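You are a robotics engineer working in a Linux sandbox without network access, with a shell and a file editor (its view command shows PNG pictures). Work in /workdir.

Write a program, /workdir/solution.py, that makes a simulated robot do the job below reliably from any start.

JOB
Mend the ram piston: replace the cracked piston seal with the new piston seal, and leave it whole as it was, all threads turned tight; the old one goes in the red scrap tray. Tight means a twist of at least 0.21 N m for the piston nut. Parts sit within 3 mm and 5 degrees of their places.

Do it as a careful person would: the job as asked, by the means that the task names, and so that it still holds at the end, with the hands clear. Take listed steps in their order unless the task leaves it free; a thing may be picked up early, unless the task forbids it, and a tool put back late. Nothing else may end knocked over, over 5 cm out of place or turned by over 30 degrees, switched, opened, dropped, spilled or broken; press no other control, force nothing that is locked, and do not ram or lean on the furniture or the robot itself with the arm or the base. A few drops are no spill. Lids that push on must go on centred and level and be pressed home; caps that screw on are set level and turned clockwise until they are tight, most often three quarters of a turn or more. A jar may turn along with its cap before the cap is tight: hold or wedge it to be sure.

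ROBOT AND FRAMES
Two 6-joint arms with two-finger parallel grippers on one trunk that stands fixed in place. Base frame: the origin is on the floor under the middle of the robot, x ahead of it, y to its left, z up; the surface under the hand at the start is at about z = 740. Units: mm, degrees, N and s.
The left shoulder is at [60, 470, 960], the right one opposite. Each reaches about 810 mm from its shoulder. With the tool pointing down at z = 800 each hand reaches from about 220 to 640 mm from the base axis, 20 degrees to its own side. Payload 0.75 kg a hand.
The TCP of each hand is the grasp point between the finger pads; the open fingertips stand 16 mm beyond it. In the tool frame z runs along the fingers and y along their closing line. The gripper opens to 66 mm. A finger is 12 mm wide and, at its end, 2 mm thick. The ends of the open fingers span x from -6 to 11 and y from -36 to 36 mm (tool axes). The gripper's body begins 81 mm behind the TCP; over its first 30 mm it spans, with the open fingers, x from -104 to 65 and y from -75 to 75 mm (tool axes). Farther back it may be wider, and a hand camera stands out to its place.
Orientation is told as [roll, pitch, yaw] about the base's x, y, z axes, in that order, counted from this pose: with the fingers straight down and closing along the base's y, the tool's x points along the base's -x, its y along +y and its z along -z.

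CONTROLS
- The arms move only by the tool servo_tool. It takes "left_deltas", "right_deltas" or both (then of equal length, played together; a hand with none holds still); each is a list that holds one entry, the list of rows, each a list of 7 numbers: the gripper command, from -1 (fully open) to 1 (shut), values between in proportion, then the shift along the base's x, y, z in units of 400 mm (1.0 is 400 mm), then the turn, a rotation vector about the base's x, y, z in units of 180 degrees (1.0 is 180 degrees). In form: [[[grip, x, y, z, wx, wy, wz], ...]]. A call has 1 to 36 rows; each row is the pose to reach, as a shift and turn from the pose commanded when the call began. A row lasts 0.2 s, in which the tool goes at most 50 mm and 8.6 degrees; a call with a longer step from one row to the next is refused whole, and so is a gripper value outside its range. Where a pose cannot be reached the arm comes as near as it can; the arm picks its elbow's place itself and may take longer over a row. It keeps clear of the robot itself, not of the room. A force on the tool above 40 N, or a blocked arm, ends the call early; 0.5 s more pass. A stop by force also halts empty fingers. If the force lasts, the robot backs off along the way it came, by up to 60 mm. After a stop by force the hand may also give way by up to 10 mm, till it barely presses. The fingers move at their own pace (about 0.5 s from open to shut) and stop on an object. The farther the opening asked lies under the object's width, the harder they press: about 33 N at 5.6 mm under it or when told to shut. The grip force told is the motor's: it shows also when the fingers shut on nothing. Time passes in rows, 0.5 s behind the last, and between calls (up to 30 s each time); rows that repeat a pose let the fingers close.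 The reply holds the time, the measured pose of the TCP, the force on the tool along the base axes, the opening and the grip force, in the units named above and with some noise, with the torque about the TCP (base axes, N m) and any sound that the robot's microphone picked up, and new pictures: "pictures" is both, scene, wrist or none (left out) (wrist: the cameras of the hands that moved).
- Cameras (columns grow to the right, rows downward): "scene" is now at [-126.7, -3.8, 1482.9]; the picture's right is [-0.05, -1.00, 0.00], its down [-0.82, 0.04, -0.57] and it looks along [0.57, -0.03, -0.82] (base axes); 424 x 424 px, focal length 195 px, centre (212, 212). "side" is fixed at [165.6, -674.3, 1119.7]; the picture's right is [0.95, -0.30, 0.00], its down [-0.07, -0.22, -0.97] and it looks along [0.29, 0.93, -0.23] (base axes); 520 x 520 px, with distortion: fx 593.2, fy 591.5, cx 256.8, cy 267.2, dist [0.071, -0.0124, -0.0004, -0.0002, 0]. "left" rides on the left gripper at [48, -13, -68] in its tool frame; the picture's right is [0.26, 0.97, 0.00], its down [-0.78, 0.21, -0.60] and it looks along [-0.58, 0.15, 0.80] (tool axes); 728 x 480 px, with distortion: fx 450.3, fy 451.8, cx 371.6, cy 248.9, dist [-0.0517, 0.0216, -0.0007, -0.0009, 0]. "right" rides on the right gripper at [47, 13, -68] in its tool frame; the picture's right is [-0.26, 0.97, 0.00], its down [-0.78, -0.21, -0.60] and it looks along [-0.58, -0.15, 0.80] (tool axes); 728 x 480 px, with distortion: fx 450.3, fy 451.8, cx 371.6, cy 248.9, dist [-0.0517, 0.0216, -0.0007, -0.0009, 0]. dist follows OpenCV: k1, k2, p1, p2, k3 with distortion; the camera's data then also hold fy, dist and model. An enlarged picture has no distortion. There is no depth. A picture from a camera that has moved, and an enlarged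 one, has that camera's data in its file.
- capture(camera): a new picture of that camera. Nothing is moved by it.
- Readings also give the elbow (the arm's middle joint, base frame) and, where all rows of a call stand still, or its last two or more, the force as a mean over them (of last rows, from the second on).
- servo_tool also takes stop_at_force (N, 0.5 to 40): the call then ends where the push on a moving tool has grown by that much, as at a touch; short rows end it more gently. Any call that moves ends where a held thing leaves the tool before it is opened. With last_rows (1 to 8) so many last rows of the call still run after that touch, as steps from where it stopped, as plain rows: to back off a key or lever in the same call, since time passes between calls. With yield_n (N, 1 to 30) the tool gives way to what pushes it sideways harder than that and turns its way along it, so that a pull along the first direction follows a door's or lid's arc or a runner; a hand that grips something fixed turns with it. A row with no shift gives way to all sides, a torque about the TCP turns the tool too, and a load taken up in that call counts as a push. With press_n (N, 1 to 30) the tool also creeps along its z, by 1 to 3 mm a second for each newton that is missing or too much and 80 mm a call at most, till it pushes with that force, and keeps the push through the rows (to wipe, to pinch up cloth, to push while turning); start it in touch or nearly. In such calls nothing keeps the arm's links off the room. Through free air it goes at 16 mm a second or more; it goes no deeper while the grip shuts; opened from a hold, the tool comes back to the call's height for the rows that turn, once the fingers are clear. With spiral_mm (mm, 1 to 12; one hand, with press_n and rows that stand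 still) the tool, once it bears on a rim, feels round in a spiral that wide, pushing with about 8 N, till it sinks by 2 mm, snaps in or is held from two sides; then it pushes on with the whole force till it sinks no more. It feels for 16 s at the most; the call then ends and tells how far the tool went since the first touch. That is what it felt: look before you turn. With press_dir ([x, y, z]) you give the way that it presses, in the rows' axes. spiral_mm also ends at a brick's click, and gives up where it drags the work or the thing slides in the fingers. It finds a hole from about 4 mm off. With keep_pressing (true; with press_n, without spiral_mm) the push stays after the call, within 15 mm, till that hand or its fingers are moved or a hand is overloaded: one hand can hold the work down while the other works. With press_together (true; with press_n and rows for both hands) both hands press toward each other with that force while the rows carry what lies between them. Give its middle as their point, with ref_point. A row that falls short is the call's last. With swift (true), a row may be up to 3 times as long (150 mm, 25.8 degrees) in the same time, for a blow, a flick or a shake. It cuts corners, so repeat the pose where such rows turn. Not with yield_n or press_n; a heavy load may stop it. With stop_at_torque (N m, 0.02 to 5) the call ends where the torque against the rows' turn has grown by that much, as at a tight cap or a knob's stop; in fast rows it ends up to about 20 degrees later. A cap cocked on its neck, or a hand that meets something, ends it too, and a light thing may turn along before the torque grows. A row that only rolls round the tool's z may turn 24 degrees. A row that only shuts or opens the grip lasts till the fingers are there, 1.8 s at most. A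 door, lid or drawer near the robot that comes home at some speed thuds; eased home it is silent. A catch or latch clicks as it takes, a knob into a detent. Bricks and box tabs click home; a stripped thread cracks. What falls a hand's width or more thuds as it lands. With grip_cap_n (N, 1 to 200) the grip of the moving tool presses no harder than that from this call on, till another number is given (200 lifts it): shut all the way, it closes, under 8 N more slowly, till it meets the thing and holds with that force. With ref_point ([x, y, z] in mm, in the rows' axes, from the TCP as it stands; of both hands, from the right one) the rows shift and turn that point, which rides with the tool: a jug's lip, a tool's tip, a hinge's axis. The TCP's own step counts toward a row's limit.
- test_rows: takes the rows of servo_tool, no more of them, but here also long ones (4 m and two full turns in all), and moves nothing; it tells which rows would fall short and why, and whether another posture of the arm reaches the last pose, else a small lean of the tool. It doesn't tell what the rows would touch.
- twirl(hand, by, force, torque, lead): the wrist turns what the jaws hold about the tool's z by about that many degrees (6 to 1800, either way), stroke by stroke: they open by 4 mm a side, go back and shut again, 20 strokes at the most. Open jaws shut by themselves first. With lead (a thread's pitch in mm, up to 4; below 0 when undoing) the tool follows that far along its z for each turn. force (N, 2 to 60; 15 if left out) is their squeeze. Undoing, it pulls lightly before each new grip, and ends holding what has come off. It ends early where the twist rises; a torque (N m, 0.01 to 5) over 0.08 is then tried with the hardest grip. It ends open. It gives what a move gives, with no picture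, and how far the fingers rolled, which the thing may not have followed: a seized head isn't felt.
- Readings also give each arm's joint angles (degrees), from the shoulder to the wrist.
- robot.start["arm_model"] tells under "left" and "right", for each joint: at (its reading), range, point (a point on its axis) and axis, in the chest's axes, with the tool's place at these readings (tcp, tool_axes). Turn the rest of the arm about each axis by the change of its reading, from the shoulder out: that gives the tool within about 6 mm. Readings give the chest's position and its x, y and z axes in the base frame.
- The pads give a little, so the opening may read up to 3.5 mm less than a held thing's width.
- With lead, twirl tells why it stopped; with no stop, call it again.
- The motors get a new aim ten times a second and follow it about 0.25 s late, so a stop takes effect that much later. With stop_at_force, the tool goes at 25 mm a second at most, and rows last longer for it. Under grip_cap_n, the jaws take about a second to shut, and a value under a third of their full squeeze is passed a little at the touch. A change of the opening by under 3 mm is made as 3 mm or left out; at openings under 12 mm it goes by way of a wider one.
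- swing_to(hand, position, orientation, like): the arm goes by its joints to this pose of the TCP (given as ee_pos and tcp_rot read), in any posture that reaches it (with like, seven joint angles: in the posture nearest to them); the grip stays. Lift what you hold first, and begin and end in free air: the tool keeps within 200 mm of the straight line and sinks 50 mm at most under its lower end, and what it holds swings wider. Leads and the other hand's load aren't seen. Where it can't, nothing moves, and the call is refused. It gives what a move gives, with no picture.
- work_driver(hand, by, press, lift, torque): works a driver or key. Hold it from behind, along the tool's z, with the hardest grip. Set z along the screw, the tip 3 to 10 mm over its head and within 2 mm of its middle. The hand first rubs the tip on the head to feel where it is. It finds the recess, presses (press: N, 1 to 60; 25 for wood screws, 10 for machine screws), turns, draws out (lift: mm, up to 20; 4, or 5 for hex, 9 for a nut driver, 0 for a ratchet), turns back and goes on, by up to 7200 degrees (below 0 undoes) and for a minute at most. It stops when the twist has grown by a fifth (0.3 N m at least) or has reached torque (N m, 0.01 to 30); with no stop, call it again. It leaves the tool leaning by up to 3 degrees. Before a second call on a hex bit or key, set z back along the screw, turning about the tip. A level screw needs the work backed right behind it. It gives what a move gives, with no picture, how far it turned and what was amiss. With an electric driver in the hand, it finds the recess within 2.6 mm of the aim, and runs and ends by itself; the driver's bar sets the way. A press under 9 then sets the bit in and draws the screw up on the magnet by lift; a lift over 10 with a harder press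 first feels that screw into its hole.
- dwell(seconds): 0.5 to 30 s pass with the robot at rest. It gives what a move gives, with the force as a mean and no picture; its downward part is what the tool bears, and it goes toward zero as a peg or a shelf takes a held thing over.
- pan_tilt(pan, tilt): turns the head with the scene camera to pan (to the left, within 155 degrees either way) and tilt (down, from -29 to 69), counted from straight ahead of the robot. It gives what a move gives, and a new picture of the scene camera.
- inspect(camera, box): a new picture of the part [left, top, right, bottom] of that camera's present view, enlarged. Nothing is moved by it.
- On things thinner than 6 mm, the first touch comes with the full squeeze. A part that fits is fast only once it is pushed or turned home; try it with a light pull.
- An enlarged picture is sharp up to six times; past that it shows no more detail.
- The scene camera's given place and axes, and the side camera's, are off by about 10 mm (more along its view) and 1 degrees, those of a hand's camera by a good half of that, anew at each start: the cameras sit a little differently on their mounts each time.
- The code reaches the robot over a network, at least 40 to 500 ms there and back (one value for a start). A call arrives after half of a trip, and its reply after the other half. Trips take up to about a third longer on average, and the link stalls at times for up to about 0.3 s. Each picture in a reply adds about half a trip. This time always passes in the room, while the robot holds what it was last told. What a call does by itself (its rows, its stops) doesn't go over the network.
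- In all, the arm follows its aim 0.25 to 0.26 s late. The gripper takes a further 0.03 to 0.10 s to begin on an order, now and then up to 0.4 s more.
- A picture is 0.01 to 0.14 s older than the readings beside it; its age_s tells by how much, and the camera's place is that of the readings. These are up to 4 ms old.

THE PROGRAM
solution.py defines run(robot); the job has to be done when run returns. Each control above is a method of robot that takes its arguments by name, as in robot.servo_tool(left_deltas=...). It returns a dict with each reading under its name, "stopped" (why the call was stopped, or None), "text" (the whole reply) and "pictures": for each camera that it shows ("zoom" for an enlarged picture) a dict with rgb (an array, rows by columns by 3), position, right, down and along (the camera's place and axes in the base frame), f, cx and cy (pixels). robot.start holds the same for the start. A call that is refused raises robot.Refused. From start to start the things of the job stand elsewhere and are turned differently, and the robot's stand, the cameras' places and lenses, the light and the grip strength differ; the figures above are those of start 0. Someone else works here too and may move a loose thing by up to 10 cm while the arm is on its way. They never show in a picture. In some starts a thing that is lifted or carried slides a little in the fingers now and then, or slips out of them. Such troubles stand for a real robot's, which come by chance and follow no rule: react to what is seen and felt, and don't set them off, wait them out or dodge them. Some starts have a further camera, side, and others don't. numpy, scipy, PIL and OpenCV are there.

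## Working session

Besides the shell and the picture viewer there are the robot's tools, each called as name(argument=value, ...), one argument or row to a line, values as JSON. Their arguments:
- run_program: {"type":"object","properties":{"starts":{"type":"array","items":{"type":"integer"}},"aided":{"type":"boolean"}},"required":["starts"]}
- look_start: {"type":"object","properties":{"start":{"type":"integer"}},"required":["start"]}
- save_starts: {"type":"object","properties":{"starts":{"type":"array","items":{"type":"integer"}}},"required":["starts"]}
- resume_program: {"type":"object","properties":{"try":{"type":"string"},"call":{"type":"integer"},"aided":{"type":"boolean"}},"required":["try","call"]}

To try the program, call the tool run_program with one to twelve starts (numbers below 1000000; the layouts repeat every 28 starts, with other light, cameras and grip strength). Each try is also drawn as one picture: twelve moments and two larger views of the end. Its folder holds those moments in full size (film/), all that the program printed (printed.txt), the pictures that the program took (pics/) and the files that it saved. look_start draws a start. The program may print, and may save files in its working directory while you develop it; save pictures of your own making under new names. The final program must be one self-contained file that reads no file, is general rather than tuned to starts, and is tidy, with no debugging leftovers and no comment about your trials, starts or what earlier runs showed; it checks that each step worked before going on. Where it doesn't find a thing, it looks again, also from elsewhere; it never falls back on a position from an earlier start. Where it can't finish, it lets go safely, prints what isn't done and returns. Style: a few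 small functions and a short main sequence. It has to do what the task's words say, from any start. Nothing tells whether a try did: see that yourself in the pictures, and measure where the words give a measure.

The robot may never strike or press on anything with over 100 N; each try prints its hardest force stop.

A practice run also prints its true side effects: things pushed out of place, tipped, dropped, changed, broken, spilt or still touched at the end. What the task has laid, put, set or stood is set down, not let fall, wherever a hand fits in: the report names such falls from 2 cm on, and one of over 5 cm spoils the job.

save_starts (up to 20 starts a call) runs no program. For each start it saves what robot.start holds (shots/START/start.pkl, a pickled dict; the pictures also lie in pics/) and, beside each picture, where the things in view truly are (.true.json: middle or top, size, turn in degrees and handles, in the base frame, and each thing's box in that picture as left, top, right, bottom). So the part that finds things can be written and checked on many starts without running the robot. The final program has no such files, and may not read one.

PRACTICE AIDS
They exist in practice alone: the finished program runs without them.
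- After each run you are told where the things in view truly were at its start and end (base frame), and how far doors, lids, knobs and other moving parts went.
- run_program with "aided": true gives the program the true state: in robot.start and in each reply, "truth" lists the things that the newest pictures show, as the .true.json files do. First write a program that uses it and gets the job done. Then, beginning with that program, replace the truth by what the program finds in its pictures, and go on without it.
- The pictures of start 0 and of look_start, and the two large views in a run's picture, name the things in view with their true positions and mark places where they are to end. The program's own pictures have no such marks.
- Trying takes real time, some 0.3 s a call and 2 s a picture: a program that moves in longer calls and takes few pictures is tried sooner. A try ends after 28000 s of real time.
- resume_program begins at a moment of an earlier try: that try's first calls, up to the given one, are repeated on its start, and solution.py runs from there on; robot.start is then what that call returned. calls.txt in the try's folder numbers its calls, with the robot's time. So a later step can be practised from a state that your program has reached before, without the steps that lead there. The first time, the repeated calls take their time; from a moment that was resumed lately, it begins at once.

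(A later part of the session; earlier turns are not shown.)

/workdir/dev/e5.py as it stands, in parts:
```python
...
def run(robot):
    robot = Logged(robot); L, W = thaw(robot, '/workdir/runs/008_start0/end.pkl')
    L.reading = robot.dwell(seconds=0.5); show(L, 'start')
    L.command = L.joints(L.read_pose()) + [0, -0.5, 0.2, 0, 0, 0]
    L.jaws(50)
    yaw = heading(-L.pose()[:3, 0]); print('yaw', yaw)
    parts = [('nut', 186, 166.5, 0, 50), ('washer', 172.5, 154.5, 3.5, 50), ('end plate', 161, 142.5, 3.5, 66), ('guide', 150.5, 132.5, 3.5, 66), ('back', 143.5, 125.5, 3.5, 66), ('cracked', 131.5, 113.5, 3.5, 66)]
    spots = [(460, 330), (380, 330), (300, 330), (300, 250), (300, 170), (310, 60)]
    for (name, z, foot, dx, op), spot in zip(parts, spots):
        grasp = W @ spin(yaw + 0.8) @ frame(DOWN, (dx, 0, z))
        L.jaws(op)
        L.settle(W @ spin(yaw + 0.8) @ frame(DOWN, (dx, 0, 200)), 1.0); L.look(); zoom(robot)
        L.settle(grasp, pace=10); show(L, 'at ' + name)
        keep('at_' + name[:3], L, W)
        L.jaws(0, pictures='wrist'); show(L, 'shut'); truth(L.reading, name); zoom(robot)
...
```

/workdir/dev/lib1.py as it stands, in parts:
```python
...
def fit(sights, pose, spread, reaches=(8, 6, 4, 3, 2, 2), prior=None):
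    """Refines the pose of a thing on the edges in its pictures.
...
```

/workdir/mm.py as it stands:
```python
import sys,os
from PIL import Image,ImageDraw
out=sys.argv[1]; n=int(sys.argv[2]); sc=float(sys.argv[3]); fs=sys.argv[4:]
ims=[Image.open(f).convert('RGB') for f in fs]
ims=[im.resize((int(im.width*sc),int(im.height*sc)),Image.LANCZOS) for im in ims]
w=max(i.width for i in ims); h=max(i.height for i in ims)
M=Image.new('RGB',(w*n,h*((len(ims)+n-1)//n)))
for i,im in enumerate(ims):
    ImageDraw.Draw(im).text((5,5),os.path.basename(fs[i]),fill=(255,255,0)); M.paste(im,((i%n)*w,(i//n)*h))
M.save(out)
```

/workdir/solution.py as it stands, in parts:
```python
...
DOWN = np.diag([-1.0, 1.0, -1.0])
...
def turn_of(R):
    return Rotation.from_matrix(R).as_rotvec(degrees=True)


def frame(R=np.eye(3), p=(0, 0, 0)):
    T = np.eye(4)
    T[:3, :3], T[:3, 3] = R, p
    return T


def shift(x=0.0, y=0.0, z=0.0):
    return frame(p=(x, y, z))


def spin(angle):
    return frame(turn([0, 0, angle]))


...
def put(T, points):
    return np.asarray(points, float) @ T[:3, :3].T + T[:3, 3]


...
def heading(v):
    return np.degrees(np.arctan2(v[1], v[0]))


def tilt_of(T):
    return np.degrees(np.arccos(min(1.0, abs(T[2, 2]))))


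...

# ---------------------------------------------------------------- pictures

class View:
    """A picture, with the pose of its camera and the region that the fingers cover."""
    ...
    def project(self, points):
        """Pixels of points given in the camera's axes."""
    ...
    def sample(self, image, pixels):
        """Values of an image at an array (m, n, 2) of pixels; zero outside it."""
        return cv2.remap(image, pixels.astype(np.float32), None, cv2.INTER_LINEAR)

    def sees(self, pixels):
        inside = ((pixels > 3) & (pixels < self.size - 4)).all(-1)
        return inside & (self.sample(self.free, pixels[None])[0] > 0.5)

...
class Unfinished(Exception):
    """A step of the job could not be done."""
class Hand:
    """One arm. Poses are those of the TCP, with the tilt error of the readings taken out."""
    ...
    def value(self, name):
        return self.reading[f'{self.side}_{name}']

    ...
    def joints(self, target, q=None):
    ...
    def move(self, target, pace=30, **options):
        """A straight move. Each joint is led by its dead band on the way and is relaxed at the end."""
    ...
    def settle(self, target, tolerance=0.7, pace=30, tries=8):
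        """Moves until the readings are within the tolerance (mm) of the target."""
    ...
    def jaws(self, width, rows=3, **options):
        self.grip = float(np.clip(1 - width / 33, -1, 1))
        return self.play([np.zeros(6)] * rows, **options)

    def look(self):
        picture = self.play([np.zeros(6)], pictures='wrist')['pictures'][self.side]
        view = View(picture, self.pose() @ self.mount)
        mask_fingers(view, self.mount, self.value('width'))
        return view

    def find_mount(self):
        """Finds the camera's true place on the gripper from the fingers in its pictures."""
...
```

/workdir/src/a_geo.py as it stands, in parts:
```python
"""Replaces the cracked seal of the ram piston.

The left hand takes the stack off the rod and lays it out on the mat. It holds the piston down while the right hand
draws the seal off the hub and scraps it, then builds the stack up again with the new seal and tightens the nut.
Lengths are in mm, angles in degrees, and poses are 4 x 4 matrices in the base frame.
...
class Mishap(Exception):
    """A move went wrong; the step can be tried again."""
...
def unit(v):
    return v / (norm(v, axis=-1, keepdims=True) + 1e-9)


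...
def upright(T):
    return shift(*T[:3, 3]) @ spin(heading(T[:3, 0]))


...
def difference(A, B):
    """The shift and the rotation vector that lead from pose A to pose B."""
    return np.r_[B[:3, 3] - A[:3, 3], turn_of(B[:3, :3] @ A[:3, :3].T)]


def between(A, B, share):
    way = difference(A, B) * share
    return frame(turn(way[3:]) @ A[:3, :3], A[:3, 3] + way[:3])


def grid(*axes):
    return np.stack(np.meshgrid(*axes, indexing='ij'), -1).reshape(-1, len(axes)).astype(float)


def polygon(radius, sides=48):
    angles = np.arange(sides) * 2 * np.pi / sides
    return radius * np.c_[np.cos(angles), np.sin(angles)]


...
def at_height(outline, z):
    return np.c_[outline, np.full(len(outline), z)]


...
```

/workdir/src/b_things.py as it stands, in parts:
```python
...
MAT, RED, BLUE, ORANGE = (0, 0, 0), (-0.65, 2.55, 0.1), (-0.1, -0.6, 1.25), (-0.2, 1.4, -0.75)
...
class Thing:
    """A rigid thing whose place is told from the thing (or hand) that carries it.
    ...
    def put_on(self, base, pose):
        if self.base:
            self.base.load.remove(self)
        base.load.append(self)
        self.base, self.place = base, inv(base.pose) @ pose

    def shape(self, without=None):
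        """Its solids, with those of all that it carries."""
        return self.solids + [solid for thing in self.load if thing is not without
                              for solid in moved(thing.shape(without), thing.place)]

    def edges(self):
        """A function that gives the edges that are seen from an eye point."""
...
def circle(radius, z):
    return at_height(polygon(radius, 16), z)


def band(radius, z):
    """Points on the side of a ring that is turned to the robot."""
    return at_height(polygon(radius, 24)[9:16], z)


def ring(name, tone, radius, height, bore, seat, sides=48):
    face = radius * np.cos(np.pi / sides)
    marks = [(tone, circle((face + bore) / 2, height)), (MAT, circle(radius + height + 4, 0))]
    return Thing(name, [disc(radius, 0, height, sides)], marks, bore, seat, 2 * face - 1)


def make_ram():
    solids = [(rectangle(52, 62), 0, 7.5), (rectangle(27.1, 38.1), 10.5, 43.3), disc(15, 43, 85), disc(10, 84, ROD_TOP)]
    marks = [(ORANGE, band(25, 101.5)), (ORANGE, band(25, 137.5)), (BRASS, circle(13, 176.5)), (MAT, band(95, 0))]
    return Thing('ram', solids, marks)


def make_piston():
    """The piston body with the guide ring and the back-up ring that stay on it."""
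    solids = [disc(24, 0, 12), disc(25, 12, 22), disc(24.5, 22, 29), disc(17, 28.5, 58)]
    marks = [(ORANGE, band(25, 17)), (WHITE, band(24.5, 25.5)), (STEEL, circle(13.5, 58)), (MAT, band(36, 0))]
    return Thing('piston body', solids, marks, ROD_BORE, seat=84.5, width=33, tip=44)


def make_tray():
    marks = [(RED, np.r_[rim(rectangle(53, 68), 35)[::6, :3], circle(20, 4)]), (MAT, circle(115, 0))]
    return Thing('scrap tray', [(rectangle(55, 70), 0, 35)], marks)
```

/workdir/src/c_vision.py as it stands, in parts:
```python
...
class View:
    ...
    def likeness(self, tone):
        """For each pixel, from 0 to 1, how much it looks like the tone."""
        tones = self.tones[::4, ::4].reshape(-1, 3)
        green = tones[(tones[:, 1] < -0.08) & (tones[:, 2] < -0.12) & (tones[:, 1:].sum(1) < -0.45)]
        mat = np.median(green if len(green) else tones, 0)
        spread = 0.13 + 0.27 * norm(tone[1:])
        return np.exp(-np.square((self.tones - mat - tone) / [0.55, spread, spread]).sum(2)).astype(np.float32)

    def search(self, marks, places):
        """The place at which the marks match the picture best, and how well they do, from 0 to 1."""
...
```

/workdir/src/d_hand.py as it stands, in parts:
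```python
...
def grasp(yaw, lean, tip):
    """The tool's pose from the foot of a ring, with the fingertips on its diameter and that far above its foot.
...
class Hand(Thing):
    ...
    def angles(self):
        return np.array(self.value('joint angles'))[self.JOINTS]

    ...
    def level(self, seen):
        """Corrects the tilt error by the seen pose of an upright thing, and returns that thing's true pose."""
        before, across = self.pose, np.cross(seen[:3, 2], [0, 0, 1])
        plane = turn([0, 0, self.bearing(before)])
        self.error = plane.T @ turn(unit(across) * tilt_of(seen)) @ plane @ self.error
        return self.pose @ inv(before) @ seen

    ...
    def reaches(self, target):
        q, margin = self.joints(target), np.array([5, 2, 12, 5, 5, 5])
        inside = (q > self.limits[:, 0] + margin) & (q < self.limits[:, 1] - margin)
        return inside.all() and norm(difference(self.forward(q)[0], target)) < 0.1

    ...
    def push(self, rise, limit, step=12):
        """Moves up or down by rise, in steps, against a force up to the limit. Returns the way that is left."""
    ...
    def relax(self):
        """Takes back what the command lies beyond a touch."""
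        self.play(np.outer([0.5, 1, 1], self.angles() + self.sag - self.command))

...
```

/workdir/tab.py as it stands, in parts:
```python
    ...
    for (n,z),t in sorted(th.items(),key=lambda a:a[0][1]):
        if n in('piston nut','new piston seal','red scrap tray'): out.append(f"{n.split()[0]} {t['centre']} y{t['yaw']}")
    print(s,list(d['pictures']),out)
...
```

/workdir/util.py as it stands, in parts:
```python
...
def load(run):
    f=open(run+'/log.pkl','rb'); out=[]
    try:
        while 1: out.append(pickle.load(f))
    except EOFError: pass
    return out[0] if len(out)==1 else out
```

```bash
cd /workdir; cat > src/e_bench.py <<'E'

# ---------------------------------------------------------------- finding things and getting about

class Bench:
    """The table with the things of the job, as far as they are known, and the two hands."""

    def __init__(self, robot):
        readings = dict(robot.start)
        self.robot, self.left, self.right = robot, Hand(robot, readings, 'left'), Hand(robot, readings, 'right')
        self.table, self.ram, self.tray, self.piston = Thing('table'), make_ram(), make_tray(), make_piston()
        self.old_seal = ring('cracked seal', BLACK, 25.5, 12, HUB_BORE, 113.5)
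        self.new_seal = ring('new seal', BLUE, 25.5, 12, HUB_BORE, 113.5)
        self.nut = ring('piston nut', BRASS, 17.2, 14, ROD_BORE, 168, sides=6)
        self.stack = [ring('back-up ring', WHITE, 24.5, 7, HUB_BORE, 125.5),
                      ring('guide ring', ORANGE, 25, 10, HUB_BORE, 132.5),
                      ring('end plate', STEEL, 24, 12, ROD_BORE, 142.5),
                      ring('thrust washer', BLACK, 18, 8, ROD_BORE, 154.5), self.nut]
        for part in [self.piston, *self.stack]:
            part.put_on(self.ram, shift(z=NUT_HOME if part is self.nut else part.seat))
        self.old_seal.put_on(self.piston, shift(z=self.old_seal.seat))
        self.head, self.head_error, self.floor = None, np.eye(4), TABLE_HEIGHT

    def on_mat(self, point):
        return shift(point[0], point[1], self.floor)

    def overview(self):
        """An enlarged picture of the mat from the head."""
        self.head = self.head or View(self.robot.pan_tilt(pan=15, tilt=52)['pictures']['scene'])
        pixels = self.head.pixels(MAT_POINTS).clip(0, self.head.size - 1)
        box = [int(v) for v in (*pixels.min(0), *pixels.max(0))]
        view = View(self.robot.inspect(camera='scene', box=box)['pictures']['zoom'])
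        view.pose = self.head_error @ view.pose
        return view

    def views(self):
        """Pictures of the mat: from the head, and from the left hand at one place after another."""
        yield self.overview()
        for x, y in ((420, 250), (400, 480), (400, 60), (300, 300), (500, 380)):
            self.travel(self.left, frame(DOWN, (x, y, TABLE_HEIGHT + 260)))
            yield self.overview()
            yield self.left.look()

    def find(self, thing):
        """Searches the whole mat for a thing."""
        places = MAT_POINTS + [0, 0, self.floor - TABLE_HEIGHT]
        for other in self.table.load:
            if other is not thing:
                places = places[norm(places[:, :2] - other.pose[:2, 3], axis=1) > 40]
        for view in self.views():
            place, score = view.search(thing.marks, places)
            if score > 0.4:
                return thing.put_on(self.table, shift(*place))
        raise Unfinished(f'the {thing.name} was not found')

    def recognise(self, view, thing, yaw=0):
        """Measures a thing in a close view. Returns its pose, or None if it is not there."""
        base, guesses = thing.base, [thing.pose]
        if base is self.table:
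            near = put(shift(*thing.pose[:3, 3]), grid(range(-44, 45, 2), range(-44, 45, 2), [0]))
            place, score = view.search([(tone, put(spin(yaw), points)) for tone, points in thing.marks], near)
            guesses = [frame(thing.pose[:3, :3], place)] * int(score > 0.25)
        elif base in (self.ram, self.piston):
            lowest = NUT_HOME if thing is self.nut else thing.seat - base.seat
            top = base.solids[-1][2]
            guesses += [base.pose @ shift(z=z) for z in np.arange(lowest, top + 3, 4)]
        else:
            guesses += [thing.pose @ shift(x, 0, z) for x, _, z in grid((0, -4, 4), [0], (0, -4, 4))[1:]]
        turns = {4: range(0, 180, 15), 6: (0, 20, 40)}.get(len(thing.solids[0][0]), [0])
        guesses = [guess @ spin(angle) for guess in guesses for angle in turns]
        if not guesses:
            return None
        quality, pose = best_fit(view, thing, guesses, [8, 8, 6, 2.5, 2.5, 8])
        if base in (self.ram, self.piston) and (inv(base.pose) @ pose)[2, 3] < lowest - 3:
            return None
        return pose if quality > 0.5 else None

    def room(self, hull, pose):
        solids = self.table.shape()
        return gap(put(pose, hull), solids) if solids else np.inf

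    def travel(self, hand, target):
        """Moves up as far as the way over the things on the table needs, across, and down to the target."""
        start, hull = hand.pose, hand.hull(hand.value('width'))
        lowest = min(put(frame(T[:3, :3]), hull)[:, 2].min() for T in (start, target))
        for z in self.floor - lowest + np.arange(25, 215, 12):
            ends = [shift(z=max(0, z - T[2, 3])) @ T for T in (start, target)]
            if all(self.room(hull, between(*ends, share)) > 12 for share in np.linspace(0, 1, 20)):
                break
        if ends[0][2, 3] > start[2, 3] + 3:
            hand.move(ends[0], 20)
        hand.move(ends[1])
        hand.settle(target, 3, 20)

    def choose_grip(self, hand, thing, pose, tip, leans=(0, 12, 24, 34), width=66):
        """The most natural hand pose at a thing that the arm reaches with room to spare."""
        yaws = np.arange(-90, 91, 15.0)
        if thing is self.nut:
            yaws = (heading(pose[:3, 0]) + 30) % 60 - 30 + np.arange(-60, 61, 60)
        back = max(self.ram.pose[0, 3] + 95, pose[0, 3] + 35)
        solids, hull = self.table.shape(without=thing), hand.hull(width)[:len(GRIPPER) + 36]
        options = []
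        for yaw, lean in grid(yaws, leans):
            grip = shift(*pose[:3, 3]) @ grasp(yaw, lean, tip)
            points = put(grip, hull)
            room = min(gap(points, solids), (back + (points[:, 2] - self.floor) / 2 - points[:, 0]).min())
            options.append((abs(yaw) / 30 + lean / 8 + max(0, 14 - room) * 1.5, len(options), grip))
        for _, _, grip in sorted(options):
            if hand.reaches(grip) and hand.reaches(shift(z=50) @ grip):
                return grip
        raise Unfinished(f'the {thing.name} is out of reach')

    def grip_at(self, hand, part):
        if part.base is self.table:
            return self.choose_grip(hand, part, part.pose, part.tip)
        yaw = (heading(part.pose[:3, 0]) + 30) % 60 - 30 if part is self.nut else 0
        return shift(*part.pose[:3, 3]) @ grasp(yaw, 0, part.tip)

    def locate(self, hand, part):
        """Brings the open hand over a part and measures it from there; it is searched for if it has gone."""
        for _ in range(6):
            expected = part.pose
            self.travel(hand, shift(z=35) @ self.grip_at(hand, part))
            pose = self.recognise(hand.look(), part)
            if pose is None:
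                self.withdraw(hand)
                self.find(part)
                continue
            part.put_on(part.base, upright(pose))
            if norm(difference(expected, pose)[:3]) < 15:
                return
        raise Unfinished(f'the {part.name} could not be made out')

    def withdraw(self, hand):
        """Takes a hand to where it is clear of the work and hides nothing from the head."""
        self.travel(hand, frame(DOWN, (400, 330 if hand is self.left else -330, TABLE_HEIGHT + 280)))

    def free_place(self, wish, places, footprint):
        """The place nearest to the wish where the mat is bare under the footprint and the hand has room."""
        view, solids = self.overview(), self.table.shape()
        bare = view.sample(view.likeness(MAT), view.pixels(places[:, None] + footprint)) > 0.2
        cost = norm(places[:, :2] - wish[:2], axis=1) + 3000 * (1 - bare.mean(1))
        for thing in self.table.load:
            cost += 20 * (80 - norm(places[:, :2] - thing.pose[:2, 3], axis=1)).clip(0)
        for place in places[cost.argsort()]:
            grip = self.on_mat(place) @ grasp(0, 0, 2)
            if gap(put(grip, self.left.hull()[:len(GRIPPER) + 36]), solids) > 16 and self.left.reaches(shift(z=70) @ grip):
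                return self.on_mat(place)
        raise Unfinished('there is no free place on the mat')

E
cat > src/f_job.py <<'E'

# ---------------------------------------------------------------- steps of the job

def survey(bench):
    """Finds the ram, the tray and the new seal, and sets the left hand's camera and tilt right on the ram."""
    left, ram = bench.left, bench.ram
    bench.withdraw(bench.right)
    bench.find(ram)
    from_head = ram.pose
    for step, (x, z) in enumerate(((-80, 260), (-50, 240), (-30, 225), (0, 215))):
        left.settle(shift(*ram.pose[:3, 3]) @ frame(DOWN, (x, 0, z)), 3, 36)
        if step == 0:
            left.find_mount()
        view = left.look()
        pose = bench.recognise(view, ram) if step == 0 else best_fit(view, ram, [ram.pose], [9, 9, 9, 4, 4, 4])[1]
        if pose is None:
            raise Unfinished('the ram could not be made out')
        ram.put_on(bench.table, upright(left.level(pose)))
    bench.floor = ram.pose[2, 3]
    bench.head_error = shift(*(ram.pose[:3, 3] - from_head[:3, 3]))
    for thing in (bench.tray, bench.new_seal):
        bench.find(thing)


def close_on(hand, part):
    hand.jaws(0)
    if not holds(hand, part):
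        raise Mishap(f'the jaws missed the {part.name}')
    part.put_on(hand, part.pose)


def holds(hand, part):
    return hand.grip > 0.9 and abs(hand.value('width') - part.width + 0.5) < 3


def let_go(hand, part, base, width=66):
    hand.relax()
    part.put_on(base, upright(part.pose))
    hand.jaws(width)


def take(bench, hand, part):
    """Picks a part up from the mat, or draws it off the rod."""
    bench.locate(hand, part)
    base = part.base
    if part is bench.nut and base is bench.ram:
        unscrew(bench)
    else:
        hand.settle(bench.grip_at(hand, part))
        close_on(hand, part)
    rise = 20 if base is bench.table else ROD_TOP + 8 - (inv(base.pose) @ part.pose)[2, 3]
    if hand.push(rise, 25, step=24) > 5 or not holds(hand, part):
        raise Mishap(f'the {part.name} did not come up')


def recover(bench, hand, part):
    """After a mishap: keeps what is still held, else opens and notes where the part has most likely got to."""
    if part.base is hand and holds(hand, part):
        return hand.relax()
    hand.jaws(66)
    if part.base is hand:
        under = [base for base in (bench.piston, bench.ram) if base is not part and base.base is bench.table
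                 and norm(base.pose[:2, 3] - part.pose[:2, 3]) < 15]
        if under:
            part.put_on(under[0], under[0].pose @ shift(z=part.seat - under[0].seat))
        else:
            part.put_on(bench.table, bench.on_mat(part.pose[:3, 3]))


def bring(bench, hand, part, deliver):
    """Takes a part and delivers it, beginning again after each mishap."""
    for _ in range(8):
        try:
            if part.base is not hand:
                take(bench, hand, part)
            return deliver(bench, hand, part)
        except Mishap as mishap:
            print(f'{part.name}: {mishap}')
            recover(bench, hand, part)
    raise Unfinished(f'the {part.name} could not be moved')


def held_at(part, pose, yaw=0):
    """The hand's pose, with this yaw, that has the held part upright at the place of pose."""
    grip = inv(part.place)
    return shift(*pose[:3, 3]) @ spin(yaw + 90 - heading(grip[:3, 1])) @ grip


def set_down(bench, hand, part, place):
    bench.travel(hand, shift(z=22) @ held_at(part, place))
    hand.push(place[2, 3] - 2 - part.pose[2, 3], 10, step=14)
    let_go(hand, part, bench.table)
    part.put_on(bench.table, bench.on_mat(part.pose[:3, 3]) @ spin(heading(part.pose[:3, 0])))


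def lay_aside(bench, hand, part):
    """Lays a part on the mat near the ram, leaving the middle free for the work with both hands."""
    places = grid(range(290, 501, 10), range(0, 571, 10), [bench.floor])
    places = places[(places[:, 1] > 190) | (places[:, 0] > 430)]
    footprint = grid(range(-24, 41, 8), range(-56, 57, 8), [0])
    set_down(bench, hand, part, bench.free_place(bench.ram.pose[:3, 3], places, footprint))


def stand_between_hands(bench, hand, part):
    places = grid(range(300, 341, 10), range(-30, 121, 10), [bench.floor])
    footprint = grid(range(-24, 41, 8), range(-128, 129, 8), [0])
    set_down(bench, hand, part, bench.free_place(np.array([310, 20]), places, footprint))


def reach_in(bench, hand, yaw, lean, tip):
    """Brings a leaning hand to the standing piston from the side, setting its tilt right on the way."""
    piston = bench.piston

    def target(back):
        return shift(*piston.pose[:3, 3]) @ spin(yaw) @ shift(-back, 0, back / 2) @ grasp(0, lean, tip)

    bench.travel(hand, target(55))
    for back in (55, 25, 0):
        hand.settle(target(back), 0.7 + back / 20)
        pose = bench.recognise(hand.look(), piston, yaw)
        if pose is None:
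            raise Mishap('the piston is not in sight')
        piston.put_on(bench.table, upright(hand.level(pose)))
    hand.settle(target(0), 1.0)


def draw_seal(bench):
    """The left hand holds the piston down by its guide ring while the right one draws the seal off the hub."""
    left, right, piston, seal = bench.left, bench.right, bench.piston, bench.old_seal
    reach_in(bench, left, -90, 45, 3)
    left.jaws(0)
    left.push(-8, 12)
    reach_in(bench, right, 90, 53, seal.place[2, 3] + 1)
    way = piston.solids[-1][2] + 8 - seal.place[2, 3]
    close_on(right, seal)
    held, gripped = left.pose[2, 3], right.pose[2, 3]
    for _ in range(25):
        lifted = left.pose[2, 3] - held
        if right.pose[2, 3] - gripped - lifted > way:
            return
        if lifted > 1.5:
            left.push(-lifted, 10)
        right.move(shift(z=4) @ right.pose, 2)
    raise Mishap('the seal did not come off')

E
cat > dev/dbg2.py <<'E'

import pickle as _pk, sys as _sys, time as _time
np.set_printoptions(precision=1, suppress=True, linewidth=200)
class Logged:
    def __init__(s, robot): s._r = robot; s.start = robot.start; s.Refused = robot.Refused; s.n = 0; s._f = open('log.pkl', 'wb'); _pk.dump(robot.start, s._f); s.last = robot.start; G['robot'] = s
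    def __getattr__(s, name):
        def f(**k):
            o = getattr(s._r, name)(**k); s.n += 1; _pk.dump((name, k, o), s._f); s._f.flush(); s.last = o
            if 'truth' in o and o.get('pictures'): G['truth'] = o['truth']
            snd = [l for l in o['text'].split('\n') if 'sound' in l.lower() or 'heard' in l.lower()]
            if o['stopped'] or snd: print('   !! #%d' % s.n, o['stopped'], snd)
            return o
        return f
G = {'k': 0, 'depth': 0, 'verbose': False}
def N(): return '#%d' % G['robot'].n if 'robot' in G else ''
def P(T): return '%s %s' % (T[:3, 3], turn_of(T[:3, :3]))
def show(h, tag=''):
    T = h.pose
    print('   ', N(), h.name[0], tag, T[:3, 3], turn_of(T[:3, :3] @ DOWN), 'F', h.value('ft_force'), 'Tz', h.value('torque')[2], 'w', h.value('width'))
def extra(o):
    print('   ', [l for l in o['text'].split('\n') if not l.startswith(('left_', 'right_', 'chest', 'head', 'time_s', 'left joints', 'right joints'))])
def truth(*names):
    print('      truth', [(t['name'][:9], t.get('centre'), t.get('tilt')) for t in G.get('truth', []) if any(n in t['name'] for n in names)])
def overlay(view, pose, edges, name):
    C = inv(view.pose) @ pose; E = edges(inv(C)[:3, 3]); uv = view.project(put(C, E[:, :3])); im = view.rgb.copy()
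    for p in uv[view.sees(uv)]: cv2.circle(im, tuple((p * 16).astype(int)), 12, (255, 0, 255), -1, cv2.LINE_AA, 4)
    cv2.imwrite(name + '.jpg', im[..., ::-1], [cv2.IMWRITE_JPEG_QUALITY, 92])
_best_fit = best_fit
def best_fit(view, thing, guesses, spread):
    q, pose = _best_fit(view, thing, guesses, spread); G['k'] += 1
    print('   ', N(), 'fit', thing.name, 'on', thing.base.name, 'q %.2f' % q, P(pose), 'moved', difference(thing.pose, pose)[:3], 'tilt %.1f' % tilt_of(pose))
    if 'robot' in G:
        overlay(view, pose, thing.edges(), 'ov%03d_%s' % (G['robot'].n, thing.name.replace(' ', '_')))
        _pk.dump((G['robot'].n, view.pose, view.free > 0, thing.name, thing.base.name, thing.pose, pose, q), open('fits.pkl', 'ab'))
    return q, pose
_search = View.search
def _s(self, marks, places):
    p, sc = _search(self, marks, places); print('   ', N(), 'search', p, '%.2f' % sc); return p, sc
View.search = _s
def _wrap_hand(name, always=True):
    f = getattr(Hand, name)
    def g(self, *a, **k):
        n0 = G['robot'].n if 'robot' in G else 0
        r = f(self, *a, **k)
        if 'robot' in G and G['robot'].n > n0 and (always or G['verbose']):
            tag = name + '(%d)' % (G['robot'].n - n0)
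            if name == 'settle': tag += ' miss %s' % difference(self.pose, a[0])
            if name in ('push', 'roll', 'jaws'): tag += ' %.1f' % a[0]
            if name in ('push', 'find_mount'): tag += ' -> %.1f' % r
            show(self, tag)
        return r
    setattr(Hand, name, g)
for _n in ('settle', 'push', 'roll', 'jaws', 'find_mount'): _wrap_hand(_n)
for _n in ('move', 'relax'): _wrap_hand(_n, False)
def keep(name, bench):
    things = {}
    for k, t in list(vars(bench).items()) + [('stack%d' % i, t) for i, t in enumerate(bench.stack)]:
        if isinstance(t, Thing):
            things[t.name] = dict(base=t.base.name if t.base else None, place=t.place, **({a: getattr(t, a) for a in ('error', 'grip', 'command', 'sag', 'mount')} if isinstance(t, Hand) else {}))
    _pk.dump((things, bench.head_error, bench.floor, getattr(bench, 'extra', None), dict(bench.left.readings, pictures=None)), open('%s.pkl' % name, 'wb')); print('KEEP', name, N(), 't', bench.left.readings['time_s'])
class _Start:
    def __init__(s, r, st): s._r = r; s.start = st
    def __getattr__(s, n): return getattr(s._r, n)
def thaw(robot, path, start):
    st = _pk.load(open('/workdir/shots/%d/start.pkl' % start, 'rb'))
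    b = Bench(_Start(robot, st)); things, b.head_error, b.floor, b.extra, rd = _pk.load(open(path, 'rb'))
    b.left.readings.update(rd); b.left.readings.update({k: v for k, v in robot.start.items() if k != 'pictures'})
    by = {t.name: t for t in list(vars(b).values()) + b.stack if isinstance(t, Thing)}
    for t in by.values(): t.load = []
    for n, d in things.items():
        t = by[n]; t.base = by.get(d.pop('base')); vars(t).update(d)
        if t.base: t.base.load.append(t)
    return b
E
cat > dev/x1.py <<'E'

def run(robot):
    robot = Logged(robot); st = _pk.load(open('/workdir/shots/0/start.pkl', 'rb'))
    b = Bench(_Start(robot, st)); b.left.readings.update(robot.dwell(seconds=0.5))
    L, W = _pk.load(open('/workdir/runs/010_start0/after_bac.pkl', 'rb'))
    for a in ('error', 'grip', 'command', 'mount'): setattr(b.left, a, L[a])
    b.left.sag = b.left.command - b.left.angles(); print('sag', b.left.sag)
    b.right.command = b.right.joints(frame(DOWN, b.right.value('ee_pos'))); b.right.sag = b.right.command - b.right.angles()
    b.ram.put_on(b.table, upright(W)); b.floor = W[2, 3]
    for part, p in zip(b.stack, ((295, 162), (296, 244), (299, 323), (378, 326), (459, 327))): part.put_on(b.table, b.on_mat(p))
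    b.withdraw(b.left); b.withdraw(b.right)
    b.find(b.tray); b.find(b.new_seal)
    v = b.overview()
    for part in b.stack + [b.old_seal, b.ram]: print(part.name); v.search(part.marks, MAT_POINTS)
    b.right.find_mount()
    bring(b, b.left, b.piston, stand_between_hands); b.left.look(); truth('body'); keep('stood', b)
    G['verbose'] = True
    try: draw_seal(b)
    finally:
        b.left.look(); b.right.look(); truth('body', 'cracked'); keep('drawn', b)
E
cat > build.sh <<'E'
#!/bin/bash
# usage: build.sh [experiment]
if [ -n "$1" ]; then cat src/*.py dev/dbg2.py dev/$1.py > solution.py; else cat src/*.py > solution.py; fi
python3 -m py_compile solution.py && wc -l solution.py
E
chmod +x build.sh; ./build.sh x1
```

```text
972 solution.py
```

resume_program(
  try="010_start0",
  call=246,
  aided=true,
)

```text
start 0: the program crashed; ended at 510 s after 52 calls; force stops 0; side effects: none; picture: runs/018_start0/film.png
truly, at the start (base frame, mm): piston body middle [460.0, 180.0, 854.0], turned -90.0 degrees; guide ring middle [460.0, 180.0, 842.0], turned -90.0 degrees; back-up ring middle [460.0, 180.0, 850.0], turned -90.0 degrees; new piston seal middle [544.0, 334.0, 746.0], turned -79.0 degrees; back-up ring middle [460.0, 180.0, 869.0], turned -90.0 degrees; guide ring middle [460.0, 180.0, 878.0], turned -90.0 degrees; piston end plate middle [460.0, 180.0, 888.0], turned -90.0 degrees; thrust washer middle [460.0, 180.0, 898.0], turned -90.0 degrees; piston nut middle [460.0, 180.0, 909.0], turned -90.0 degrees; cracked piston seal middle [460.0, 180.0, 860.0], turned -90.0 degrees; scrap top [460.0, -105.0, 744.0], turned -90.0 degrees; red scrap tray middle [460.0, -105.0, 757.0], turned -90.0 degrees
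truly, at the end (base frame, mm): piston body middle [308.0, 10.0, 769.0], turned -85.0 degrees; guide ring middle [308.0, 10.0, 757.0], turned -85.0 degrees; back-up ring middle [308.0, 10.0, 765.0], turned -85.0 degrees; new piston seal middle [544.0, 334.0, 746.0], turned -79.0 degrees; back-up ring middle [295.0, 162.0, 743.0], turned -88.0 degrees; guide ring middle [296.0, 244.0, 745.0], turned -88.0 degrees; piston end plate middle [299.0, 323.0, 746.0], turned -96.0 degrees; thrust washer middle [378.0, 326.0, 744.0], turned -92.0 degrees; piston nut middle [459.0, 327.0, 747.0], turned -150.0 degrees; cracked piston seal middle [308.0, 10.0, 775.0], turned -85.0 degrees; scrap top [460.0, -105.0, 744.0], turned -90.0 degrees; red scrap tray middle [460.0, -105.0, 757.0], turned -90.0 degrees; leaflet middle [723.0, 238.0, 873.0], turned -89.0 degrees
4 1021.1] [ 0.3 -0.3  0.2] F [-1.0, 0.3, -0.4] Tz -0.02 w 46.0
    #11 r jaws(1) 66.0 [ 400.5 -329.9 1021.2] [ 0.1 -0.4  0.2] F [-0.9, -0.4, 0.1] Tz 0.02 w 66.0
    #12 r find_mount(4) -> 1.0 [ 400.5 -329.8 1021.3] [ 0.1 -0.4  0.2] F [0.0, -0.4, -0.5] Tz 0.01 w 66.0
    #14 l settle(1) miss [-1.9  0.4  0.1  0.3  0.4 -0.2] [464.9 185.3 921. ] [-0.3 -0.4  0.2] F [2.8, -1.9, 0.5] Tz -0.05 w 66.0
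    #15 fit piston body on ram q 0.86 [459.7 186.  825.2] [-0.   0.2 -2.2] moved [ 0.2  0.3 -0.8] tilt 0.2
    #23 l settle(8) miss [-0.5  1.  -1.1  0.1  0.1  0.2] [463.7 185.  886.3] [-0.1 -0.1 -0.2] F [-0.9, 1.7, -1.5] Tz -0.02 w 66.0
    #24 l jaws(1) 0.0 [463.9 185.3 886.5] [ 0.  -0.1 -0.2] F [0.6, -0.4, -0.4] Tz 0.0 w 33.5
    #32 l push(8) 97.8 -> -1.0 [461.7 186.8 985.3] [ 0.3  0.6 -0.1] F [3.3, -3.4, -4.7] Tz 0.06 w 33.5
    #37 l settle(2) miss [ 1.  -0.6  2.1 -0.3 -0.2 -0.3] [313.2  19.9 822.7] [0.3 0.1 0.3] F [-0.9, -0.2, -3.9] Tz 0.04 w 33.5
    #43 l push(6) -21.9 -> 2.6 [315.5  18.9 803.4] [-0.4 -0.4  0.4] F [-3.0, 4.8, 4.2] Tz -0.03 w 33.5
    #45 l jaws(1) 66.0 [315.5  18.8 803.4] [-0.4 -0.4  0.4] F [-0.7, 1.7, -0.2] Tz 0.01 w 65.5
      truth [('piston bo', [308.0, 10.0, 769.0], 0)]
KEEP stood #46 t 498.4
    #47 l move(1) [315.3  19.8 832.9] [-0.3 -0.4  0.2] F [-2.7, 3.1, -1.6] Tz 0.04 w 65.5
    #48 l move(1) [316.2  81.  836.8] [-34.7 -36.1 -85. ] F [2.5, -2.0, -0.1] Tz -0.06 w 65.5
    #49 l move(1) [310.   83.5 789.8] [-35.3 -35.2 -85.2] F [0.6, -0.8, -1.6] Tz 0.03 w 65.5
    #49 l settle(1) miss [ 1.6 -0.6 -0.2  0.1  0.1  0.3] [310.   83.5 789.8] [-35.3 -35.2 -85.2] F [0.6, -0.8, -1.6] Tz 0.03 w 65.5
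    #50 search [313.6 -24.9 741.6] 0.50
    #50 fit piston body on table q 0.40 [315.4  -1.7 748.3] [-0.1 -0.7 -1.3] moved [  3.8 -20.8   6.8] tilt 0.7
      truth [('piston bo', [308.0, 10.0, 769.0], 0), ('cracked p', [308.0, 10.0, 775.0], 0)]
KEEP drawn #52 t 509.9
Traceback (most recent call last):
  File "solution.py", line 970, in run
    try: draw_seal(b)
         ~~~~~~~~~^^^
  File "solution.py", line 864, in draw_seal
    reach_in(bench, left, -90, 45, 3)
    ~~~~~~~~^^^^^^^^^^^^^^^^^^^^^^^^^
  File "solution.py", line 856, in reach_in
    raise Mishap('the piston is not in sight')
<run_path>.Mishap: the piston is not in sight
```

```bash
cd /workdir; head -30 runs/018_start0/printed.txt; ls runs/018_start0 runs/018_start0/pics | head -60; python3 mm.py /tmp/m.png 2 0.9 runs/018_start0/ov015* runs/018_start0/ov050* $(ls runs/018_start0/pics/*zoom*png | head -1) $(ls runs/018_start0/pics/*right.png | tail -1)
```

```text
sag [-0.2 -0.7 -0.7 -0.1 -0.1 -0.2]
    #4 r settle(1) miss [ 0.2  0.  -0.5 -0.1  0.2 -0.2] [ 399.8 -330.  1020.5] [ 0.1 -0.2  0.2] F [-1.8, -0.5, -1.6] Tz 0.02 w 66.0
    #6 search [460.  -96.  741.6] 0.69
    #7 search [524.  352.  741.6] 0.75
back-up ring
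    #8 search [284. 184. 740.] 0.93
guide ring
    #8 search [284. 264. 740.] 0.84
end plate
    #8 search [288. 340. 740.] 0.75
thrust washer
    #8 search [364. 348. 740.] 0.71
piston nut
    #8 search [444. 348. 740.] 0.66
cracked seal
    #8 search [412. 164. 740.] 0.53
ram
    #8 search [428. -20. 740.] 0.03
    #9 r jaws(1) 46.0 [ 400.1 -329.4 1021.1] [ 0.3 -0.3  0.2] F [-1.0, 0.3, -0.4] Tz -0.02 w 46.0
    #11 r jaws(1) 66.0 [ 400.5 -329.9 1021.2] [ 0.1 -0.4  0.2] F [-0.9, -0.4, 0.1] Tz 0.02 w 66.0
    #12 r find_mount(4) -> 1.0 [ 400.5 -329.8 1021.3] [ 0.1 -0.4  0.2] F [0.0, -0.4, -0.5] Tz 0.01 w 66.0
    #14 l settle(1) miss [-1.9  0.4  0.1  0.3  0.4 -0.2] [464.9 185.3 921. ] [-0.3 -0.4  0.2] F [2.8, -1.9, 0.5] Tz -0.05 w 66.0
    #15 fit piston body on ram q 0.86 [459.7 186.  825.2] [-0.   0.2 -2.2] moved [ 0.2  0.3 -0.8] tilt 0.2
    #23 l settle(8) miss [-0.5  1.  -1.1  0.1  0.1  0.2] [463.7 185.  886.3] [-0.1 -0.1 -0.2] F [-0.9, 1.7, -1.5] Tz -0.02 w 66.0
    #24 l jaws(1) 0.0 [463.9 185.3 886.5] [ 0.  -0.1 -0.2] F [0.6, -0.4, -0.4] Tz 0.0 w 33.5
    #32 l push(8) 97.8 -> -1.0 [461.7 186.8 985.3] [ 0.3  0.6 -0.1] F [3.3, -3.4, -4.7] Tz 0.06 w 33.5
    #37 l settle(2) miss [ 1.  -0.6  2.1 -0.3 -0.2 -0.3] [313.2  19.9 822.7] [0.3 0.1 0.3] F [-0.9, -0.2, -3.9] Tz 0.04 w 33.5
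    #43 l push(6) -21.9 -> 2.6 [315.5  18.9 803.4] [-0.4 -0.4  0.4] F [-3.0, 4.8, 4.2] Tz -0.03 w 33.5
    #45 l jaws(1) 66.0 [315.5  18.8 803.4] [-0.4 -0.4  0.4] F [-0.7, 1.7, -0.2] Tz 0.01 w 65.5
      truth [('piston bo', [308.0, 10.0, 769.0], 0)]
runs/018_start0:
calls.txt
drawn.pkl
film
film.png
fits.pkl
log.pkl
ov015_piston_body.jpg
ov050_piston_body.jpg
pics
printed.txt
solution.py
stood.pkl

runs/018_start0/pics:
297_scene.json
297_scene.png
298_zoom.json
298_zoom.png
299_zoom.json
299_zoom.png
300_zoom.json
300_zoom.png
302_right.json
302_right.png
304_right.json
304_right.png
307_left.json
307_left.png
326_zoom.json
326_zoom.png
340_left.json
340_left.png
344_left.json
344_left.png
345_left.json
345_left.png
347_right.json
347_right.png
```

View /tmp/m.png

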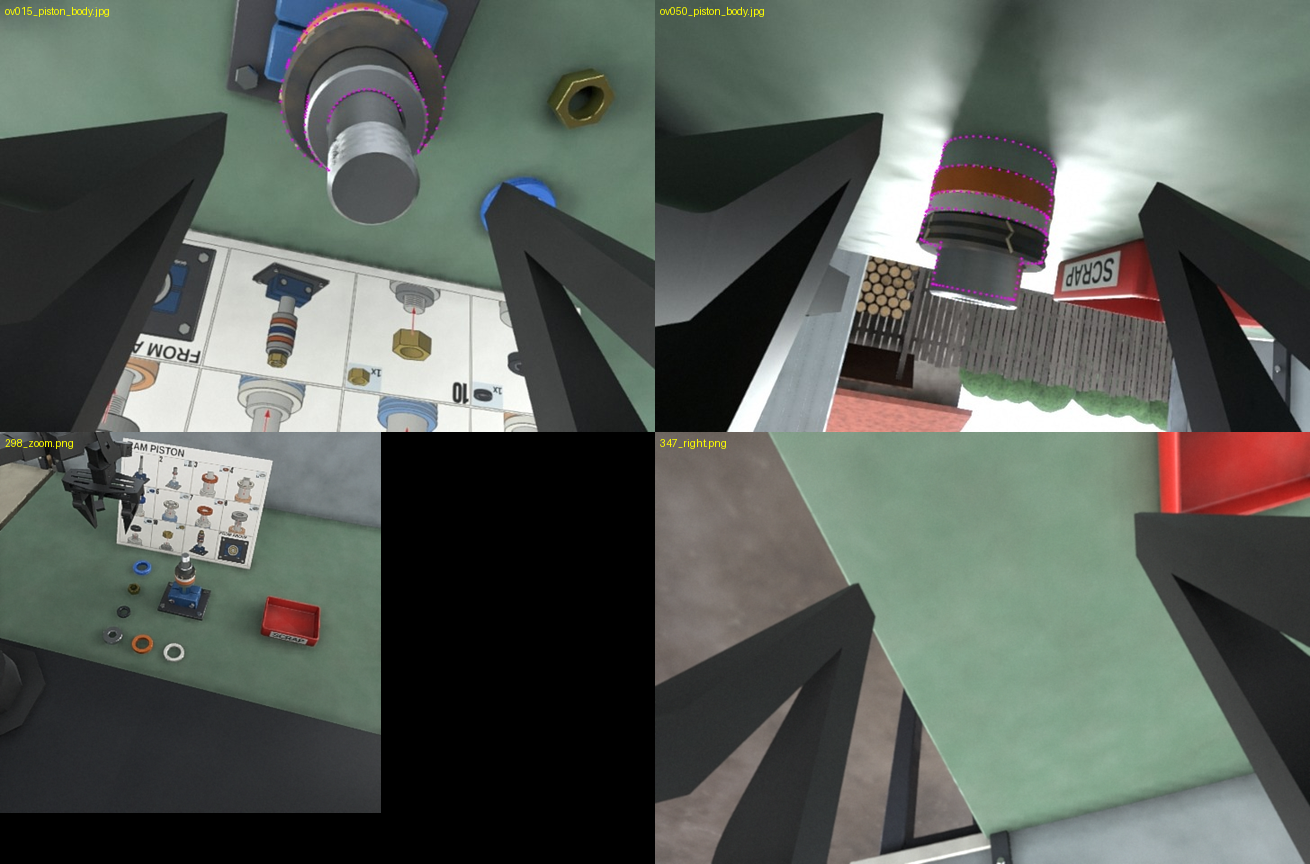

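```bash
cd /workdir; cat > off.py <<'E'
import glob, pickle, util
exec(''.join(open(f).read() for f in sorted(glob.glob('/workdir/src/*.py')))); exec(open('/workdir/dev/dbg2.py').read())
class Rb:
    start = {}
def records(run):
    f = open(run + '/fits.pkl', 'rb'); out = []
    try:
        while 1: out.append(pickle.load(f))
    except EOFError: return out
def view_of(log, rec):
    o = log[rec[0]][2]; pic = list(o['pictures'].values())[0]
    v = View(pic, rec[1]); v.free = rec[2].astype(np.float32); return v
E
cat > /tmp/c.py <<'E'
exec(open('/workdir/off.py').read())
run='runs/018_start0'; log=util.load(run); rec=records(run)[-1]; v=view_of(log,rec); b=thaw(Rb,run+'/stood.pkl',0)
print(P(b.piston.pose)); E=b.piston.edges(); res=[]
for d in grid((-8,0,8),(-16,-8,0,8),(-8,-4,0,4,8)):
    q,p=fit([(v,E)],shift(*d)@b.piston.pose,[8,8,6,2.5,2.5,8]); res.append((q,d,p))
res.sort(key=lambda r:-r[0])
for q,d,p in res[:30]: print('%.2f'%q,d,P(p))
overlay(v,res[0][2],E,'/tmp/o')
E
python3 /tmp/c.py
```

```text
[311.6  19.1 741.6] [ 0.   0.  -1.6]
0.71 [  0. -16.   4.] [315.4   2.6 750.7] [-2.3 -1.  -0.8]
0.70 [0. 0. 8.] [315.3   2.8 750.7] [-2.1 -1.  -0.9]
0.69 [ 0. -8.  8.] [315.4   2.8 750.7] [-2.1 -1.  -0.9]
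0.69 [  8. -16.   4.] [315.4   2.5 750.7] [-2.3 -1.  -0.3]
0.69 [  0. -16.   8.] [315.4   2.6 750.7] [-2.2 -1.  -0.7]
0.69 [ 8. -8.  8.] [315.4   2.7 750.7] [-2.2 -1.  -0.8]
0.68 [  8. -16.   8.] [315.4   2.5 750.7] [-2.2 -1.  -0.2]
0.32 [ 8. -8.  4.] [316.9  26.9 749.5] [-3.6 -2.4 -1.9]
0.32 [  0. -16.  -4.] [315.1  -0.5 738.5] [-0.6  0.5 -2. ]
0.30 [-8.  8.  8.] [305.   32.1 750.5] [-1.7  0.3 -1.1]
0.30 [0. 0. 0.] [314.9   0.2 738.6] [-0.3  0.8 -1.2]
0.30 [  8. -16.  -4.] [315.5  -0.9 738.6] [-0.9  0.  -0.6]
0.29 [-8.  8.  4.] [305.1  32.1 750.5] [-1.8  0.3 -1.2]
0.28 [ 0. -8.  0.] [316.2   1.4 739.6] [-1.  -1.3 -2.4]
0.28 [-8.  0.  8.] [308.6  12.3 750.6] [ 1.5  0.2 -1.3]
0.26 [-8. -8.  8.] [309.8   9.2 750. ] [ 1.1 -0.3 -1.7]
0.26 [0. 8. 8.] [317.   31.8 750.3] [-0.9 -3.8 -0.6]
0.26 [ 0. -8. -8.] [315.5  -0.1 732.1] [-0.6  0.2 -1.1]
0.26 [8. 0. 8.] [319.6  10.1 750.3] [ 1.3 -1.4 -1.6]
0.25 [ 8. -8.  0.] [316.8  13.4 743.1] [-0.9 -2.  -2.3]
0.25 [8. 8. 8.] [316.7  39.1 749.7] [ 1.3 -1.7 -2.1]
0.25 [  0. -16.  -8.] [315.8  -0.9 732.2] [-1.  -0.2 -2. ]
0.24 [8. 8. 4.] [316.8  40.  749.5] [ 1.  -0.3 -1.7]
0.24 [ -8. -16.   8.] [309.    7.4 749.7] [ 0.8  0.  -1.3]
0.24 [ 0. -8. -4.] [315.8  -0.4 732.4] [-0.9 -0.4 -1.5]
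0.24 [8. 0. 4.] [317.2  35.1 750.2] [ 0.2 -4.4 -2.9]
0.23 [ 0.  0. -4.] [315.9  -0.2 732.5] [-1.  -0.5 -1.4]
0.23 [  0. -16.   0.] [316.4  -0.4 742.5] [-1.4 -1.8 -1.8]
0.23 [  8. -16.  -8.] [315.7  -0.6 732. ] [-0.6  0.1 -1.5]
0.23 [0. 0. 4.] [315.6   4.  740.9] [-1.6 -1.2 -2.5]
```

View /tmp/o.jpg

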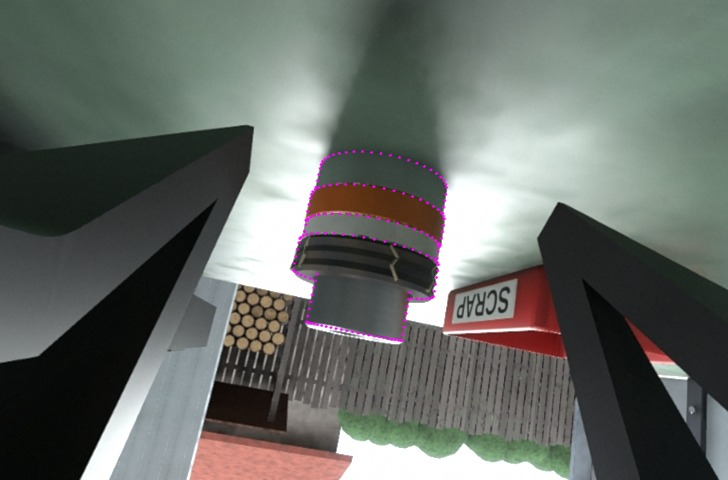

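```bash
cd /workdir; python3 - <<'E'
import re
p='src/f_job.py'; s=open(p).read()
old=s[s.index('def reach_in'):s.index('def draw_seal')]
new='''def sight_from_side(bench, hand, yaw):
    """Measures the standing piston from the side, where its orange ring gives the line of sight."""
    piston, view = bench.piston, hand.look()
    across = put(shift(*piston.pose[:3, 3]) @ spin(yaw), grid([0], range(-30, 31), range(-24, 25)))
    place, _ = view.search([(ORANGE, put(spin(yaw), band(25, z, 75))) for z in (13.5, 20.5)], across)
    ray = unit(place + [0, 0, 17] - view.pose[:3, 3])
    guesses = [piston.pose] + [frame(piston.pose[:3, :3], place + depth * ray) for depth in (0, 10, -10, 20, -20, 30)]
    quality, pose = best_fit(view, piston, guesses, [8, 8, 8, 4, 4, 4])
    if quality < 0.4:
        raise Mishap('the piston is not in sight')
    piston.put_on(bench.table, upright(hand.level(pose)))


def reach_in(bench, hand, yaw, lean, tip):
    """Brings a leaning hand to the standing piston from the side, looking at it on the way."""
    def target(back):
        return shift(*bench.piston.pose[:3, 3]) @ spin(yaw) @ shift(-back, 0, back / 2) @ grasp(0, lean, tip)

    bench.travel(hand, target(60))
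    for back in (60, 25, 4):
        hand.settle(target(back), 1.2 + back / 20)
        sight_from_side(bench, hand, yaw)
    hand.settle(target(0), 1.0)


'''
s=s.replace(old,new).replace("hand.settle(bench.grip_at(hand, part))\n","hand.settle(bench.grip_at(hand, part), 1.3)\n")
s=s.replace("hand.push(place[2, 3] - 2 - part.pose[2, 3], 10, step=14)","hand.push(place[2, 3] - 8 - part.pose[2, 3], 8, step=14)")
open(p,'w').write(s)
p='src/b_things.py'; s=open(p).read()
s=s.replace('''def band(radius, z):
    """Points on the side of a ring that is turned to the robot."""
    return at_height(polygon(radius, 24)[9:16], z)''','''def band(radius, z, half_angle=45):
    """Points on the side of a ring that is turned to the robot."""
    angles = np.radians(np.linspace(-half_angle, half_angle, 11))
    return at_height(-radius * np.c_[np.cos(angles), np.sin(angles)], z)''')
open(p,'w').write(s)
p='src/e_bench.py'; s=open(p).read()
s=s.replace("def recognise(self, view, thing, yaw=0):","def recognise(self, view, thing):").replace("view.search([(tone, put(spin(yaw), points)) for tone, points in thing.marks], near)","view.search(thing.marks, near)")
s=s.replace("330 if hand is self.left else -330","330 if hand is self.left else -270")
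open(p,'w').write(s)
E
cat > dev/x2.py <<'E'

def run(robot):
    robot = Logged(robot); b = thaw(robot, '/workdir/runs/018_start0/stood.pkl', 0)
    G['verbose'] = True
    try: draw_seal(b)
    finally:
        b.left.look(); b.right.look(); truth('body', 'cracked'); keep('drawn', b)
        robot.inspect(camera='side', box=[60, 280, 260, 480])
E
./build.sh x2; grep -n . runs/018_start0/calls.txt | sed -n '338,346p' | cut -c1-150
```

```text
969 solution.py
```

```bash
cd /workdir; cut -c1-150 runs/018_start0/calls.txt | (head -5; echo ...; tail -12)
```

```text
1 3.5 s servo_tool
2 5.8 s servo_tool
3 7.5 s servo_tool
4 8.4 s servo_tool
5 10.2 s servo_tool
...
```

```bash
cd /workdir; wc -l runs/018_start0/calls.txt; tail -14 runs/018_start0/calls.txt; sed -n 244,252p runs/018_start0/calls.txt
```

```text
298 runs/018_start0/calls.txt
285 487.4 s servo_tool
286 489.1 s servo_tool
287 490.8 s servo_tool
288 492.3 s servo_tool
289 493.9 s servo_tool
290 495.1 s servo_tool
291 497.5 s servo_tool
292 498.4 s servo_tool
293 500.2 s servo_tool
294 505.0 s servo_tool
295 506.9 s servo_tool
296 507.8 s servo_tool
297 508.9 s servo_tool
298 509.9 s servo_tool
244 420.5 s servo_tool
245 422.6 s servo_tool
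246 425.2 s servo_tool
247 426.5 s dwell
248 429.0 s servo_tool
249 431.0 s servo_tool
250 432.5 s servo_tool
251 433.9 s pan_tilt
252 434.2 s inspect
```

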